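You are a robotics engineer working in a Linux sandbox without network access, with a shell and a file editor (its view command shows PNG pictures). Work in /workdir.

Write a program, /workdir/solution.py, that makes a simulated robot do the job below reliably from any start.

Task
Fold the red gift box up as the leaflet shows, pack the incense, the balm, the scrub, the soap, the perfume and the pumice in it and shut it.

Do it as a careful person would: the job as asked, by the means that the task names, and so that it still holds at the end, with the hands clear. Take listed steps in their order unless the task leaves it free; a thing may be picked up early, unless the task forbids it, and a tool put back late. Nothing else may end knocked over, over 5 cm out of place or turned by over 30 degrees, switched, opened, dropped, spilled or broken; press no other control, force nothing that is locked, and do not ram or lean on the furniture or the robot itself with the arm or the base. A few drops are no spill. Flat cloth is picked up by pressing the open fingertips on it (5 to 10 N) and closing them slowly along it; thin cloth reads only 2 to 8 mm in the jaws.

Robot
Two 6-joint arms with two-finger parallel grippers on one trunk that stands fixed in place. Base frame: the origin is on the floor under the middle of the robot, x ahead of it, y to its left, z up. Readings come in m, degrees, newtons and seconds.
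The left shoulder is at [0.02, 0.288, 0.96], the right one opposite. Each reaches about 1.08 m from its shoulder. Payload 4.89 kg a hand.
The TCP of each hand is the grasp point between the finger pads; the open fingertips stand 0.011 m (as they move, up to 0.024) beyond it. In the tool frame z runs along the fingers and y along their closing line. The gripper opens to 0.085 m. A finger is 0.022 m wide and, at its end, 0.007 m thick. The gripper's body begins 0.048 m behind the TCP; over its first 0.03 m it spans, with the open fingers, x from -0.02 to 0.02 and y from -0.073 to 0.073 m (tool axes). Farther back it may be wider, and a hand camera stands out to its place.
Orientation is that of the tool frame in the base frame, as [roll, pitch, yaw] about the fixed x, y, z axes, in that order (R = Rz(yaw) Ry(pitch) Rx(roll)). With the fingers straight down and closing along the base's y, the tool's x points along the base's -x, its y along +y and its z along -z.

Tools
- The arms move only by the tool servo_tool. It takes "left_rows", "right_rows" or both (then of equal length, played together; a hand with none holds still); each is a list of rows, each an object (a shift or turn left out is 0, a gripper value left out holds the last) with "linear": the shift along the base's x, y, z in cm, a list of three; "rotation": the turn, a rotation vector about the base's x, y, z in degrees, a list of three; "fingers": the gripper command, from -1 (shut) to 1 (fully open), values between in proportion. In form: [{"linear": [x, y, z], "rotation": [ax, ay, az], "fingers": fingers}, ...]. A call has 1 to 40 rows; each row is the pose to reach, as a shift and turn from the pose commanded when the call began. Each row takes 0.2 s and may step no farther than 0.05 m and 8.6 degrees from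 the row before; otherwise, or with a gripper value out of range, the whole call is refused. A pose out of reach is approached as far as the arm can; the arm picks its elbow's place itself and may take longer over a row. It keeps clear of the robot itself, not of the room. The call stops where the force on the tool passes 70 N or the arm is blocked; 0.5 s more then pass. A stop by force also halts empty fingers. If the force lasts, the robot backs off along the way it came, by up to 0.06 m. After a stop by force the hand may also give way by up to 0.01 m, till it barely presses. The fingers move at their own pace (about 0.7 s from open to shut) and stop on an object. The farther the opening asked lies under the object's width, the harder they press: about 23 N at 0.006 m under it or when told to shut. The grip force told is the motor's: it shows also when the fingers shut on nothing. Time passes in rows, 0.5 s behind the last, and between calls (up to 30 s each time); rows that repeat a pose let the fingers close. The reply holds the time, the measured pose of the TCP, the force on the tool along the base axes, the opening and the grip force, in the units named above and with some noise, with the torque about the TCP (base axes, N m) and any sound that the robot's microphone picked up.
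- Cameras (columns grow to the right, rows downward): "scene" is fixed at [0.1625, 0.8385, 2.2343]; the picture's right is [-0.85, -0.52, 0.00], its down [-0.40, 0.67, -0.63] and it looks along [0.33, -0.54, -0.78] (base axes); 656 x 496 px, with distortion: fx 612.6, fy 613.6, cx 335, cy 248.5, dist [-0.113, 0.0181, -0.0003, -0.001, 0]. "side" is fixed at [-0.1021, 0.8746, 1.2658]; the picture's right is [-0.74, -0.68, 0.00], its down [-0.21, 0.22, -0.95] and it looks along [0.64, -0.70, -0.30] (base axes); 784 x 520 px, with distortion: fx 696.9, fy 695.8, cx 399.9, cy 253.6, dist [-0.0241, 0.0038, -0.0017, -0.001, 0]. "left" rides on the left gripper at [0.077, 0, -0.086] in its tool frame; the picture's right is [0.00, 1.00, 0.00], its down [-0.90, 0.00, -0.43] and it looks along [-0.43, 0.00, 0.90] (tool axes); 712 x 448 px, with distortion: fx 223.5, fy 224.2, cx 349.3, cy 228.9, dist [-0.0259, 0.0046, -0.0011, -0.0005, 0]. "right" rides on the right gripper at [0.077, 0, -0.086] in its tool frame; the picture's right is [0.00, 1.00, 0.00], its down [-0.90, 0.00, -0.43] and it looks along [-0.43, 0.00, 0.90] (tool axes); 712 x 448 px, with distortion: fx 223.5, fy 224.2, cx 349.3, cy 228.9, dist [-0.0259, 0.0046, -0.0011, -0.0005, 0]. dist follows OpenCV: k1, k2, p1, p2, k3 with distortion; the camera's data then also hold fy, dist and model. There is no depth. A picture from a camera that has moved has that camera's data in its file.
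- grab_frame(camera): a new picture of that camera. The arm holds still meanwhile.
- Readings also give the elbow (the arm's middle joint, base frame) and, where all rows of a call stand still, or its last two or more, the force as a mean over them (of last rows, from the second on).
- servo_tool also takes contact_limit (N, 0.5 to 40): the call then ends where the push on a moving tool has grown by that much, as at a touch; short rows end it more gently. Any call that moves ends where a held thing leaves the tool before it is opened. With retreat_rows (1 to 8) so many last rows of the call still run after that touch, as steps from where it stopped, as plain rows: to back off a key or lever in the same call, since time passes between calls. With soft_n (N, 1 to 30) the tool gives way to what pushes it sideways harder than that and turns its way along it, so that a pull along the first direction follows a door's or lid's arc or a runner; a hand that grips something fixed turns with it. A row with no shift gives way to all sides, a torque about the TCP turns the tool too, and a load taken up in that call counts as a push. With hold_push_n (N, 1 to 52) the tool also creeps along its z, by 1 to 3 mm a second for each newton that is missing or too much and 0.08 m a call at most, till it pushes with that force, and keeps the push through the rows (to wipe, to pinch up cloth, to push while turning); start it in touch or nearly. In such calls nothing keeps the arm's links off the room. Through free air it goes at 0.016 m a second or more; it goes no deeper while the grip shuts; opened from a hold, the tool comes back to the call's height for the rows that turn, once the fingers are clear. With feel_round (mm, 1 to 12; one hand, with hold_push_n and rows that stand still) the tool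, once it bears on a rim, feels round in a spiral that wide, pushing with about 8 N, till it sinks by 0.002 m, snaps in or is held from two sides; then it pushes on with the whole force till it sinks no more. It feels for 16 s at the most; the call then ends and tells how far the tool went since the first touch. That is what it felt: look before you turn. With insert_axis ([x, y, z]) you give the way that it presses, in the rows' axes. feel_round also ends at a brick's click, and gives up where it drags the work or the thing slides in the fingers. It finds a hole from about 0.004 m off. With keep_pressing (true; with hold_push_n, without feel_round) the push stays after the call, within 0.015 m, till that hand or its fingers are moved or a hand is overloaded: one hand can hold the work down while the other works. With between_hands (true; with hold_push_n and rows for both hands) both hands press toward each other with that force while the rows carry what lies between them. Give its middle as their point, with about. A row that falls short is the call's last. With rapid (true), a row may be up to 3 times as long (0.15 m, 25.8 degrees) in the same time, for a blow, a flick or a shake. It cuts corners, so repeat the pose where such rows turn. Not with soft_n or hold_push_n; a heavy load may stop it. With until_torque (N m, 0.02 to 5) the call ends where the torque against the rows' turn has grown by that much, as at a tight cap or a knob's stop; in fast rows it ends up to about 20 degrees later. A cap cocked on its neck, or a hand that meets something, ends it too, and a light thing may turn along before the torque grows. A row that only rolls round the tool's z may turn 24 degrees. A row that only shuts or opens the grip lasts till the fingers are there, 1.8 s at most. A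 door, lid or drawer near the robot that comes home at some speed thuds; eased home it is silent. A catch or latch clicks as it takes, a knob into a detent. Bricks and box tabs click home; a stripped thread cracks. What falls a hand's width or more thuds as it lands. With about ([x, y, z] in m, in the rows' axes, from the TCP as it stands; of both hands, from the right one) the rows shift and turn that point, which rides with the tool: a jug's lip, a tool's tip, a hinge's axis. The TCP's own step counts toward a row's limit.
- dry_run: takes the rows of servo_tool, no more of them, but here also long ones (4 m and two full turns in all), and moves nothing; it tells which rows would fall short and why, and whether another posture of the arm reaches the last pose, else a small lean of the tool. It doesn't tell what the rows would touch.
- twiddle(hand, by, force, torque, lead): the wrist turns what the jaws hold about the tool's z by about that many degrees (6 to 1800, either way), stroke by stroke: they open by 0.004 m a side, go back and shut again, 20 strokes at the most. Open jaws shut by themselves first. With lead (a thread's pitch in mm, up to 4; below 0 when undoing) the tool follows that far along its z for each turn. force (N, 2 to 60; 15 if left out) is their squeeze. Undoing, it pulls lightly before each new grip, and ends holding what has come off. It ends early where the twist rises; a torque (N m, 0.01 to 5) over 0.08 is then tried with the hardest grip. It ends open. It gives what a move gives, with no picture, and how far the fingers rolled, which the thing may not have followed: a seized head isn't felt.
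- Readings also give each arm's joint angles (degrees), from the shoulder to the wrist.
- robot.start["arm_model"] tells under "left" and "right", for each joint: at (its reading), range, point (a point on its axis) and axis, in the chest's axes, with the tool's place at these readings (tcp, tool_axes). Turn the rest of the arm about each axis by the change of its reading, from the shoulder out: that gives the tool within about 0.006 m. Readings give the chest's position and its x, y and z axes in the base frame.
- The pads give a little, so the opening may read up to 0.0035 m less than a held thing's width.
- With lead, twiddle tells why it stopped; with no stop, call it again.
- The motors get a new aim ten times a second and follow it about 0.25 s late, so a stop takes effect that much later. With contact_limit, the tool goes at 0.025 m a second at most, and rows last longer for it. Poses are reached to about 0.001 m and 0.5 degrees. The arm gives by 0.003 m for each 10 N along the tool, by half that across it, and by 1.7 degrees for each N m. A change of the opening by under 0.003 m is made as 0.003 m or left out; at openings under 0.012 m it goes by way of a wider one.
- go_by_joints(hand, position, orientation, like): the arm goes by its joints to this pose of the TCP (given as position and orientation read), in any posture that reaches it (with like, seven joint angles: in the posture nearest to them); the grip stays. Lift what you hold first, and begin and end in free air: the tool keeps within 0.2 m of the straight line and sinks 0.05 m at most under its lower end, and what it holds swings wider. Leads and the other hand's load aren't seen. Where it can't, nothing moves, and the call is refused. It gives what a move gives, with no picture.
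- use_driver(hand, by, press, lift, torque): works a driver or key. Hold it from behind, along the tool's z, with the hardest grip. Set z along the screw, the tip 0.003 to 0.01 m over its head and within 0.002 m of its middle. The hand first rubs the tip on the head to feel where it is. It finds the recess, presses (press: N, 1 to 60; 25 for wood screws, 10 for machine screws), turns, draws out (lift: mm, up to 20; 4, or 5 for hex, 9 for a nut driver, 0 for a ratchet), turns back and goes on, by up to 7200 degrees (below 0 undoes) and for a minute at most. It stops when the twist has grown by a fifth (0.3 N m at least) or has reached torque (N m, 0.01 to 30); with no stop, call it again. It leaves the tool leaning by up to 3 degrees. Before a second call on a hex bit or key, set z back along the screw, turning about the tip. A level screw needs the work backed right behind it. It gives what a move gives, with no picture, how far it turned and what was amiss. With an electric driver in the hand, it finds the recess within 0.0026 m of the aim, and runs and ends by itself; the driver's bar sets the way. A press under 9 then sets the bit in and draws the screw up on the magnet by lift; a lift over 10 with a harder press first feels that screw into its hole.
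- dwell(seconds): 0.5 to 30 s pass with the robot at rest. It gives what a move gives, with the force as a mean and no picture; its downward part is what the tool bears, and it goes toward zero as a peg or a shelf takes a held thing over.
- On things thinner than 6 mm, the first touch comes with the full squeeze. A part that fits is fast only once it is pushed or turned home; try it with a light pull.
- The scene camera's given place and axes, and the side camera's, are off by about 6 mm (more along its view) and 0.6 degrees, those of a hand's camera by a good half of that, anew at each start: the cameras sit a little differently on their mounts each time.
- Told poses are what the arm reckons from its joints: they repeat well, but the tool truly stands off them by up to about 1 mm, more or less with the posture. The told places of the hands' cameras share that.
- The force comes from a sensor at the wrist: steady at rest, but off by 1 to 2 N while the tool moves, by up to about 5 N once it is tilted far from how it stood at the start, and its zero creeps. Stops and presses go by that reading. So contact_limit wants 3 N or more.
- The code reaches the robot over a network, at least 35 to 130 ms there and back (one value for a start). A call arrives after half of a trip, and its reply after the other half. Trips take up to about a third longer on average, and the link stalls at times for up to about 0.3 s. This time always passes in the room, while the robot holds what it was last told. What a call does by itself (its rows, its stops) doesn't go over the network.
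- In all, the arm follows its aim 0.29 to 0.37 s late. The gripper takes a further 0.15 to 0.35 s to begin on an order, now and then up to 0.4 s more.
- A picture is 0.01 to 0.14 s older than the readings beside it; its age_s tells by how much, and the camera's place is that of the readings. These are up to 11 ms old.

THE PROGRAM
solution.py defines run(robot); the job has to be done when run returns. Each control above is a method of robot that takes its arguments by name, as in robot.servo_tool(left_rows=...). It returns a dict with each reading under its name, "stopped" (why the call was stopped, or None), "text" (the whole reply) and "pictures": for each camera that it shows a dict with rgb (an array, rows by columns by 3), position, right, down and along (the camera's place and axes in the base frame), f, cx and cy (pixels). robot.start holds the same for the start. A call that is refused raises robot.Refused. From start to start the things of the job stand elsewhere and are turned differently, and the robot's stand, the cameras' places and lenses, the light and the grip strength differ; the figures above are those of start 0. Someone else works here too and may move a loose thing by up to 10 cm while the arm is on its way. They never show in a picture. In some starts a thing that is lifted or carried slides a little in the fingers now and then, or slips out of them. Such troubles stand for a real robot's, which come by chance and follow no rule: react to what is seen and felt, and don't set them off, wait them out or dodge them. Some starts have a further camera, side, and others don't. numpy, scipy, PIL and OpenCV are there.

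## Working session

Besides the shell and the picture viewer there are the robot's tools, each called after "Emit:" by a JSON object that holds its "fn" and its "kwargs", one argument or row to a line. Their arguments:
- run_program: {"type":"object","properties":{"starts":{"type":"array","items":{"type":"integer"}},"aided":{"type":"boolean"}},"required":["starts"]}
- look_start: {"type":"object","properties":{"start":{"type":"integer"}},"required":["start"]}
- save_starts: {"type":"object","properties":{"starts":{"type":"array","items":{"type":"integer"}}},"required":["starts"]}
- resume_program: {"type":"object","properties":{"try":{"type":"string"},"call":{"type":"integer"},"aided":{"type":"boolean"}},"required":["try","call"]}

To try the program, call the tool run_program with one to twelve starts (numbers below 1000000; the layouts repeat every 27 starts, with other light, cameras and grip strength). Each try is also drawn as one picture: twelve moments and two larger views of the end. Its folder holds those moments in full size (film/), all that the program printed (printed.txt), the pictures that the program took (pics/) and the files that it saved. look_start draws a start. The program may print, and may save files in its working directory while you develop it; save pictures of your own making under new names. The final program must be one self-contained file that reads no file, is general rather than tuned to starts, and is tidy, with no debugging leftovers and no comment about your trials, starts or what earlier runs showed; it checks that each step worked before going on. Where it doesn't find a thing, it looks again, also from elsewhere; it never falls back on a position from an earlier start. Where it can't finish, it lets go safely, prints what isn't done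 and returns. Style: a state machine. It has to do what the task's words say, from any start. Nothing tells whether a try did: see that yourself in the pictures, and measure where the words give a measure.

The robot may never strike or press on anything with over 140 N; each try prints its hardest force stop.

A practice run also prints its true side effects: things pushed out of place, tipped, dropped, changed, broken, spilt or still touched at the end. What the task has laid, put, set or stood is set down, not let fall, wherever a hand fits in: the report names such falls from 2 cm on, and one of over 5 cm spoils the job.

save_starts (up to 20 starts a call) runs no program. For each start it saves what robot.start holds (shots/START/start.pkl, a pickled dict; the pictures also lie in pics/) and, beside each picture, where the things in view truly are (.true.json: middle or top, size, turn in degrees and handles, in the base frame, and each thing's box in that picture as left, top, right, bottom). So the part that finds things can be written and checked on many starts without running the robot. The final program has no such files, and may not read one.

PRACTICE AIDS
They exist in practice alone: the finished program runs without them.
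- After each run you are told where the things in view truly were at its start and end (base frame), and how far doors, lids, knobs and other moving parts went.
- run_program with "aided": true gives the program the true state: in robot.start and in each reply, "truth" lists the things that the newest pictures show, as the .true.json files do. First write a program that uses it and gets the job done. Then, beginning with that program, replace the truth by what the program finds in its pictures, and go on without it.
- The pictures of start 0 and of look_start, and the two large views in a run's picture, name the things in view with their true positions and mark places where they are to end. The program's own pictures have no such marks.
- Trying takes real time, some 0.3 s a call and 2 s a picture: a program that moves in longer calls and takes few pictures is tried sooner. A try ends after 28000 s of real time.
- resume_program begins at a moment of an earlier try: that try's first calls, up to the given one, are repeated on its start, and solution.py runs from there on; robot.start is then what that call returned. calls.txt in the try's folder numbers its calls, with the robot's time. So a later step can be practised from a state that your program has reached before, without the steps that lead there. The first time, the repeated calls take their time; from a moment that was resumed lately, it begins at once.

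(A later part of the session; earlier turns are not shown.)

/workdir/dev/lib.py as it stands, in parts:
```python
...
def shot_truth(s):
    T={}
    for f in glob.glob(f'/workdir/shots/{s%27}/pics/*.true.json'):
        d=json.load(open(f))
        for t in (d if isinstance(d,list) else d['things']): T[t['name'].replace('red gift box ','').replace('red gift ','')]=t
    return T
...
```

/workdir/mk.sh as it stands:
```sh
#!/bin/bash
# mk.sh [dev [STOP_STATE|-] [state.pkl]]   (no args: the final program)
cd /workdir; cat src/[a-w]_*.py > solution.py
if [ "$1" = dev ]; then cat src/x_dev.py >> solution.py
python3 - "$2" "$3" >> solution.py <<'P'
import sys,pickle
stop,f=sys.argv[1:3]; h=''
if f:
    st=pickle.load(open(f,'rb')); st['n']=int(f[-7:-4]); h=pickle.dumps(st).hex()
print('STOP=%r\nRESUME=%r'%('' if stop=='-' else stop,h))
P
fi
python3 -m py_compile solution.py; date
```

Emit:
{"fn": "run_program", "kwargs": {
  "starts": [225,234,226],
  "aided": true
}}

```text
start 225: the program ran to its end; ended at 28 s after 16 calls; force stops 0; side effects: none; picture: runs/059_start225/film.png
truly, at the start (base frame, m): red gift box middle [0.806, -0.019, 0.741], turned 150.0 degrees; incense middle [0.683, 0.325, 0.751], turned -57.0 degrees; red gift box inside top [0.806, -0.02, 0.743], turned 150.0 degrees; balm middle [0.983, 0.338, 0.751], turned 30.0 degrees; scrub middle [0.874, 0.262, 0.751], turned 32.0 degrees; soap middle [0.728, -0.485, 0.75], turned -75.0 degrees; perfume middle [0.627, -0.371, 0.751], turned -7.0 degrees; pumice middle [0.811, -0.415, 0.749], turned 91.0 degrees; red gift box lid flap middle [0.656, -0.283, 0.741], turned to 0.0 degrees (shut 90.0, open 0.0); red gift box lid middle [0.704, -0.199, 0.741], turned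 to 0.0 degrees (shut 90.0, open 0.0); red gift box left lid wing middle [0.803, -0.259, 0.741], turned to 0.0 degrees (shut 90.0, open 0.0); red gift box right lid wing middle [0.602, -0.144, 0.741], turned to 0.0 degrees (shut 90.0, open 0.0); red gift box back wall middle [0.754, -0.111, 0.741], turned to -0.0 degrees (shut 90.0, open 0.0); red gift box left back ear middle [0.864, -0.173, 0.741], turned to 0.0 degrees (shut 90.0, open 0.0); red gift box right back ear middle [0.645, -0.048, 0.741], turned to 0.0 degrees (shut 90.0, open 0.0)
truly, at the end (base frame, m): red gift box middle [0.806, -0.019, 0.741], turned 150.0 degrees; incense middle [0.683, 0.325, 0.751], turned -57.0 degrees; red gift box inside top [0.806, -0.02, 0.743], turned 150.0 degrees; balm middle [0.983, 0.338, 0.751], turned 30.0 degrees; scrub middle [0.874, 0.262, 0.751], turned 32.0 degrees; soap middle [0.728, -0.485, 0.75], turned -75.0 degrees; perfume middle [0.627, -0.371, 0.751], turned -7.0 degrees; pumice middle [0.811, -0.415, 0.749], turned 91.0 degrees; gift box leaflet middle [1.156, -0.157, 0.873], turned -88.0 degrees; gift box carton middle [1.155, 0.38, 0.785], turned -88.0 degrees; red gift box left back ear middle [0.864, -0.173, 0.742], turned to 0.0 degrees (shut 90.0, open 0.0); red gift box left lid wing middle [0.803, -0.259, 0.742], turned to -0.0 degrees (shut 90.0, open 0.0); red gift box inner wall middle [0.886, 0.122, 0.741], turned to -0.0 degrees (shut 90.0, open 0.0); red gift box wall top middle [0.873, 0.098, 0.742], turned to -0.0 degrees (shut 90.0, open 0.0); red gift box left side middle [0.916, -0.081, 0.742], turned to 0.0 degrees (shut 90.0, open 0.0); red gift box front wall middle [0.859, 0.074, 0.742], turned to -0.0 degrees (shut 90.0,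 open 0.0)
truly, parts that move: red gift box lid flap turns from 90 (shut) to 0 (open) degrees: 0 at the start, 0 to 0 on the way, -0 at the end; red gift box lid turns from 90 (shut) to 0 (open) degrees: 0 at the start, 0 to 0 on the way, -0 at the end; red gift box left lid wing turns from 90 (shut) to 0 (open) degrees: 0 at the start, 0 to 0 on the way, -0 at the end; red gift box right lid wing turns from 90 (shut) to 0 (open) degrees: 0 at the start, 0 to 0 on the way, 0 at the end; red gift box back wall turns from 90 (shut) to 0 (open) degrees: -0 at the start, -0 to -0 on the way, 0 at the end; red gift box left back ear turns from 90 (shut) to 0 (open) degrees: 0 at the start, 0 to 0 on the way, 0 at the end; red gift box right back ear turns from 90 (shut) to 0 (open) degrees: 0 at the start, 0 to 0 on the way, 0 at the end; red gift box right side turns from 90 (shut) to 0 (open) degrees: 0 at the start, 0 to 0 on the way, 0 at the end

start 234: the program ran to its end; ended at 26 s after 16 calls; force stops 0; side effects: none; picture: runs/059_start234/film.png
truly, at the start (base frame, m): red gift box middle [0.759, -0.079, 0.741], turned 180.0 degrees; incense middle [0.832, 0.234, 0.751], turned 176.0 degrees; red gift box inside top [0.758, -0.08, 0.743], turned 180.0 degrees; balm middle [0.958, 0.229, 0.751], turned 142.0 degrees; scrub middle [0.768, 0.16, 0.751], turned 143.0 degrees; soap middle [0.728, -0.611, 0.75], turned 157.0 degrees; perfume middle [0.709, -0.472, 0.751], turned 85.0 degrees; pumice middle [0.809, -0.472, 0.749], turned -106.0 degrees; red gift box right lid wing middle [0.641, -0.288, 0.741], turned to 0.0 degrees (shut 90.0, open 0.0); red gift box lid flap middle [0.756, -0.382, 0.741], turned to 0.0 degrees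 (shut 90.0, open 0.0); red gift box right front ear middle [0.633, 0.03, 0.741], turned to -0.0 degrees (shut 90.0, open 0.0); red gift box lid middle [0.757, -0.286, 0.741], turned to 0.0 degrees (shut 90.0, open 0.0); red gift box right back ear middle [0.632, -0.183, 0.741], turned to 0.0 degrees (shut 90.0, open 0.0); red gift box inner wall middle [0.76, 0.083, 0.741], turned to -0.0 degrees (shut 90.0, open 0.0); red gift box back wall middle [0.758, -0.185, 0.741], turned to -0.0 degrees (shut 90.0, open 0.0); red gift box wall top middle [0.759, 0.056, 0.741], turned to -0.0 degrees (shut 90.0, open 0.0)
truly, at the end (base frame, m): red gift box middle [0.759, -0.079, 0.741], turned 180.0 degrees; incense middle [0.832, 0.234, 0.751], turned 176.0 degrees; red gift box inside top [0.759, -0.08, 0.743], turned 180.0 degrees; balm middle [0.958, 0.229, 0.751], turned 142.0 degrees; scrub middle [0.768, 0.16, 0.751], turned 143.0 degrees; soap middle [0.728, -0.611, 0.75], turned 157.0 degrees; perfume middle [0.709, -0.472, 0.751], turned 85.0 degrees; pumice middle [0.809, -0.472, 0.749], turned -106.0 degrees; gift box leaflet middle [1.078, -0.219, 0.873], turned -99.0 degrees; red gift box left lid wing middle [0.873, -0.29, 0.742], turned to -0.0 degrees (shut 90.0, open 0.0); gift box carton middle [1.155, 0.33, 0.785], turned -88.0 degrees; red gift box left back ear middle [0.884, -0.185, 0.742], turned to 0.0 degrees (shut 90.0, open 0.0); red gift box lid middle [0.757, -0.286, 0.742], turned to -0.0 degrees (shut 90.0, open 0.0); red gift box lid flap middle [0.756, -0.382, 0.741], turned to 0.0 degrees (shut 90.0, open 0.0); red gift box back wall middle [0.758, -0.185, 0.742], turned to 0.0 degrees (shut 90.0, open 0.0); red gift box left side middle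 [0.885, -0.079, 0.742], turned to 0.0 degrees (shut 90.0, open 0.0)
truly, parts that move: red gift box right lid wing turns from 90 (shut) to 0 (open) degrees: 0 at the start, 0 to 0 on the way, 0 at the end; red gift box lid flap turns from 90 (shut) to 0 (open) degrees: 0 at the start, 0 to 0 on the way, 0 at the end; red gift box right front ear turns from 90 (shut) to 0 (open) degrees: -0 at the start, -0 to -0 on the way, -0 at the end; red gift box lid turns from 90 (shut) to 0 (open) degrees: 0 at the start, 0 to 0 on the way, -0 at the end; red gift box right back ear turns from 90 (shut) to 0 (open) degrees: 0 at the start, 0 to 0 on the way, 0 at the end; red gift box inner wall turns from 90 (shut) to 0 (open) degrees: -0 at the start, -0 to -0 on the way, -0 at the end; red gift box back wall turns from 90 (shut) to 0 (open) degrees: -0 at the start, -0 to -0 on the way, 0 at the end; red gift box wall top turns from 90 (shut) to 0 (open) degrees: -0 at the start, -0 to -0 on the way, -0 at the end

start 226: the program ran to its end; ended at 26 s after 16 calls; force stops 0; side effects: none; picture: runs/059_start226/film.png
truly, at the start (base frame, m): red gift box middle [0.757, -0.048, 0.741], turned -178.0 degrees; incense middle [0.99, 0.283, 0.751], turned -175.0 degrees; red gift box inside top [0.757, -0.05, 0.743], turned -178.0 degrees; balm middle [0.769, 0.198, 0.751], turned 155.0 degrees; scrub middle [0.847, 0.362, 0.751], turned -80.0 degrees; soap middle [0.67, -0.426, 0.75], turned 157.0 degrees; perfume middle [0.789, -0.487, 0.751], turned -99.0 degrees; pumice middle [1.013, -0.375, 0.749], turned 123.0 degrees; red gift box right front ear middle [0.628, 0.055, 0.741], turned to -0.0 degrees (shut 90.0, open 0.0);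 red gift box inner wall middle [0.752, 0.113, 0.741], turned to -0.0 degrees (shut 90.0, open 0.0); door middle [0.0, -0.722, 0.999], turned to 0.0 degrees (shut 0.0, open 100.0); red gift box wall top middle [0.753, 0.086, 0.741], turned to -0.0 degrees (shut 90.0, open 0.0); red gift box front wall middle [0.754, 0.058, 0.741], turned to -0.0 degrees (shut 90.0, open 0.0); red gift box right side middle [0.631, -0.052, 0.741], turned to 0.0 degrees (shut 90.0, open 0.0); red gift box left front ear middle [0.88, 0.063, 0.741], turned to -0.0 degrees (shut 90.0, open 0.0); red gift box right back ear middle [0.635, -0.158, 0.741], turned to 0.0 degrees (shut 90.0, open 0.0)
truly, at the end (base frame, m): red gift box middle [0.757, -0.048, 0.741], turned -178.0 degrees; incense middle [0.99, 0.283, 0.751], turned -175.0 degrees; red gift box inside top [0.757, -0.05, 0.743], turned -178.0 degrees; balm middle [0.769, 0.198, 0.751], turned 155.0 degrees; scrub middle [0.847, 0.362, 0.751], turned -80.0 degrees; soap middle [0.67, -0.426, 0.75], turned 157.0 degrees; perfume middle [0.789, -0.487, 0.751], turned -99.0 degrees; pumice middle [1.013, -0.375, 0.749], turned 123.0 degrees; red gift box left lid wing middle [0.88, -0.255, 0.742], turned to -0.0 degrees (shut 90.0, open 0.0); red gift box left back ear middle [0.887, -0.15, 0.742], turned to 0.0 degrees (shut 90.0, open 0.0); red gift box lid flap middle [0.767, -0.352, 0.741], turned to -0.0 degrees (shut 90.0, open 0.0); red gift box lid middle [0.764, -0.255, 0.742], turned to -0.0 degrees (shut 90.0, open 0.0); gift box leaflet middle [1.166, -0.113, 0.873], turned -94.0 degrees; gift box carton middle [1.205, 0.38, 0.785], turned -88.0 degrees; red gift box back wall middle [0.761, -0.154, 0.742], turned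 to 0.0 degrees (shut 90.0, open 0.0); red gift box left front ear middle [0.88, 0.063, 0.742], turned to -0.0 degrees (shut 90.0, open 0.0)
truly, parts that move: red gift box right front ear turns from 90 (shut) to 0 (open) degrees: -0 at the start, -0 to -0 on the way, -0 at the end; red gift box inner wall turns from 90 (shut) to 0 (open) degrees: -0 at the start, -0 to -0 on the way, -0 at the end; door turns from 0 (shut) to 100 (open) degrees: 0 at the start, 0 to 0 on the way, 0 at the end; red gift box wall top turns from 90 (shut) to 0 (open) degrees: -0 at the start, -0 to -0 on the way, -0 at the end; red gift box front wall turns from 90 (shut) to 0 (open) degrees: -0 at the start, -0 to -0 on the way, -0 at the end; red gift box right side turns from 90 (shut) to 0 (open) degrees: 0 at the start, 0 to 0 on the way, 0 at the end; red gift box left front ear turns from 90 (shut) to 0 (open) degrees: -0 at the start, -0 to -0 on the way, -0 at the end; red gift box right back ear turns from 90 (shut) to 0 (open) degrees: 0 at the start, 0 to 0 on the way, 0 at the end
```

```bash
cd /workdir && ./mk.sh; cmp solution.py bak/solution_059.py && echo final-restored; for d in runs/059_start*; do grep -v "^ *[0-9]* *[0-9]*   \. " $d/log.txt | sed 's/  */ /g; s/\[[^]]*\] [-0-9]* s/s/' | cut -c1-100 | tr '\n' ';'; echo; done
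```

```text
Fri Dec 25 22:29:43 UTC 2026
final-restored
 9 19 track 2 [ 0.807 -0.0258 0.7401] -119.8 err [ 0.5 -7. 0.1] -0.16 n407 mv 5.7 ; 12 23 track 2 [ 0.8113 -0.0264 0.7401] -119.9 err [ 5. -7.6 0.1] -0.30 n275 mv 4.6 ; 16 27 items 26.8s table 0.7401 0.583 [-0.65 0.546] ; balm s0.71 err [-2. -5.] 0 ; scrub s0.54 err [-0. -6.] 0 ; soap s0.79 err [2. 0.] 0 ; perfume s0.56 err [ 0. -2.] -0 ; incense s0.50 err [-0. -5.] 0 ; pumice s0.76 err [ 0. -1.] -2; 16 27 STATE -> align {};
 9 18 track 2 [ 0.7594 -0.0562 0.739 ] -88.2 err [ 2. -7.9 -1. ] 0.06 n412 mv 2.9 ; 12 22 track 2 [ 0.7588 -0.0549 0.739 ] -88.2 err [ 1.6 -6.6 -1. ] -0.04 n358 mv 1.4 ; 16 26 items 28.8s table 0.7390 0.632 [-0.657 0.55 ] ; balm s0.84 err [ 1. -2.] 0 ; scrub s0.65 err [ 1. -1.] 0 ; soap s0.78 err [ 1. -6.] -1 ; perfume s0.53 err [ 0. -6.] 0 ; incense s0.83 err [-0. -0.] 0 ; pumice s0.77 err [ 0. -5.] 2; 16 26 STATE -> clear ;
 9 17 track 2 [ 0.7608 -0.0791 0.74 ] -90.6 err [ 2.2 -0.5 0. ] -0.37 n407 mv 1.6 ; 12 22 track 2 [ 0.762 -0.0788 0.74 ] -90.4 err [ 3.1 -0.1 0. ] 0.06 n347 mv 2.3 ; 16 25 items 20.5s table 0.7400 0.585 [-0.694 0.499] ; balm s0.80 err [ 3. -0.] 0 ; scrub s0.68 err [ 2. -1.] 0 ; soap s0.77 err [2. 4.] 0 ; perfume s0.65 err [4. 3.] -1 ; incense s0.79 err [1. 0.] 0 ; pumice s0.82 err [1. 2.] -0; 16 25 STATE -> clear ;
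```

```bash
cd /workdir/dev
python3 - <<'E'
from lib import *
L=[]
for s in range(27):
    T=shot_truth(s); l=T.get('gift box leaflet'); c=T.get('gift box carton')
    if l: L.append((*l['centre'],l['yaw'],s))
    if s==18: print({k:v for k,v in l.items() if k!='box'})
print(len(L),sorted(L)[:4])
E
cd ..; cmp solution.py bak/solution_059.py
```

```text
Traceback (most recent call last):
  File "<stdin>", line 6, in <module>
AttributeError: 'NoneType' object has no attribute 'items'
```

```bash
cd /workdir && grep -rhoE '"name": "gift box leaflet"[^}]*' shots/*/pics/*.true.json | head -2 | cut -c1-400; grep -l leaflet shots/*/pics/*.true.json | wc -l; python3 - <<'E'
import cv2,numpy as np
ims=[cv2.imread('/workdir/runs/059_start234/pics/'+f) for f in sorted(__import__('os').listdir('/workdir/runs/059_start234/pics')) if f.endswith('png') and not f.startswith('000')][-2:]
cv2.imwrite('/tmp/v.png',np.hstack([cv2.resize(i,None,fx=330/i.shape[0],fy=330/i.shape[0]) for i in ims]))
E
```

```text
0
```

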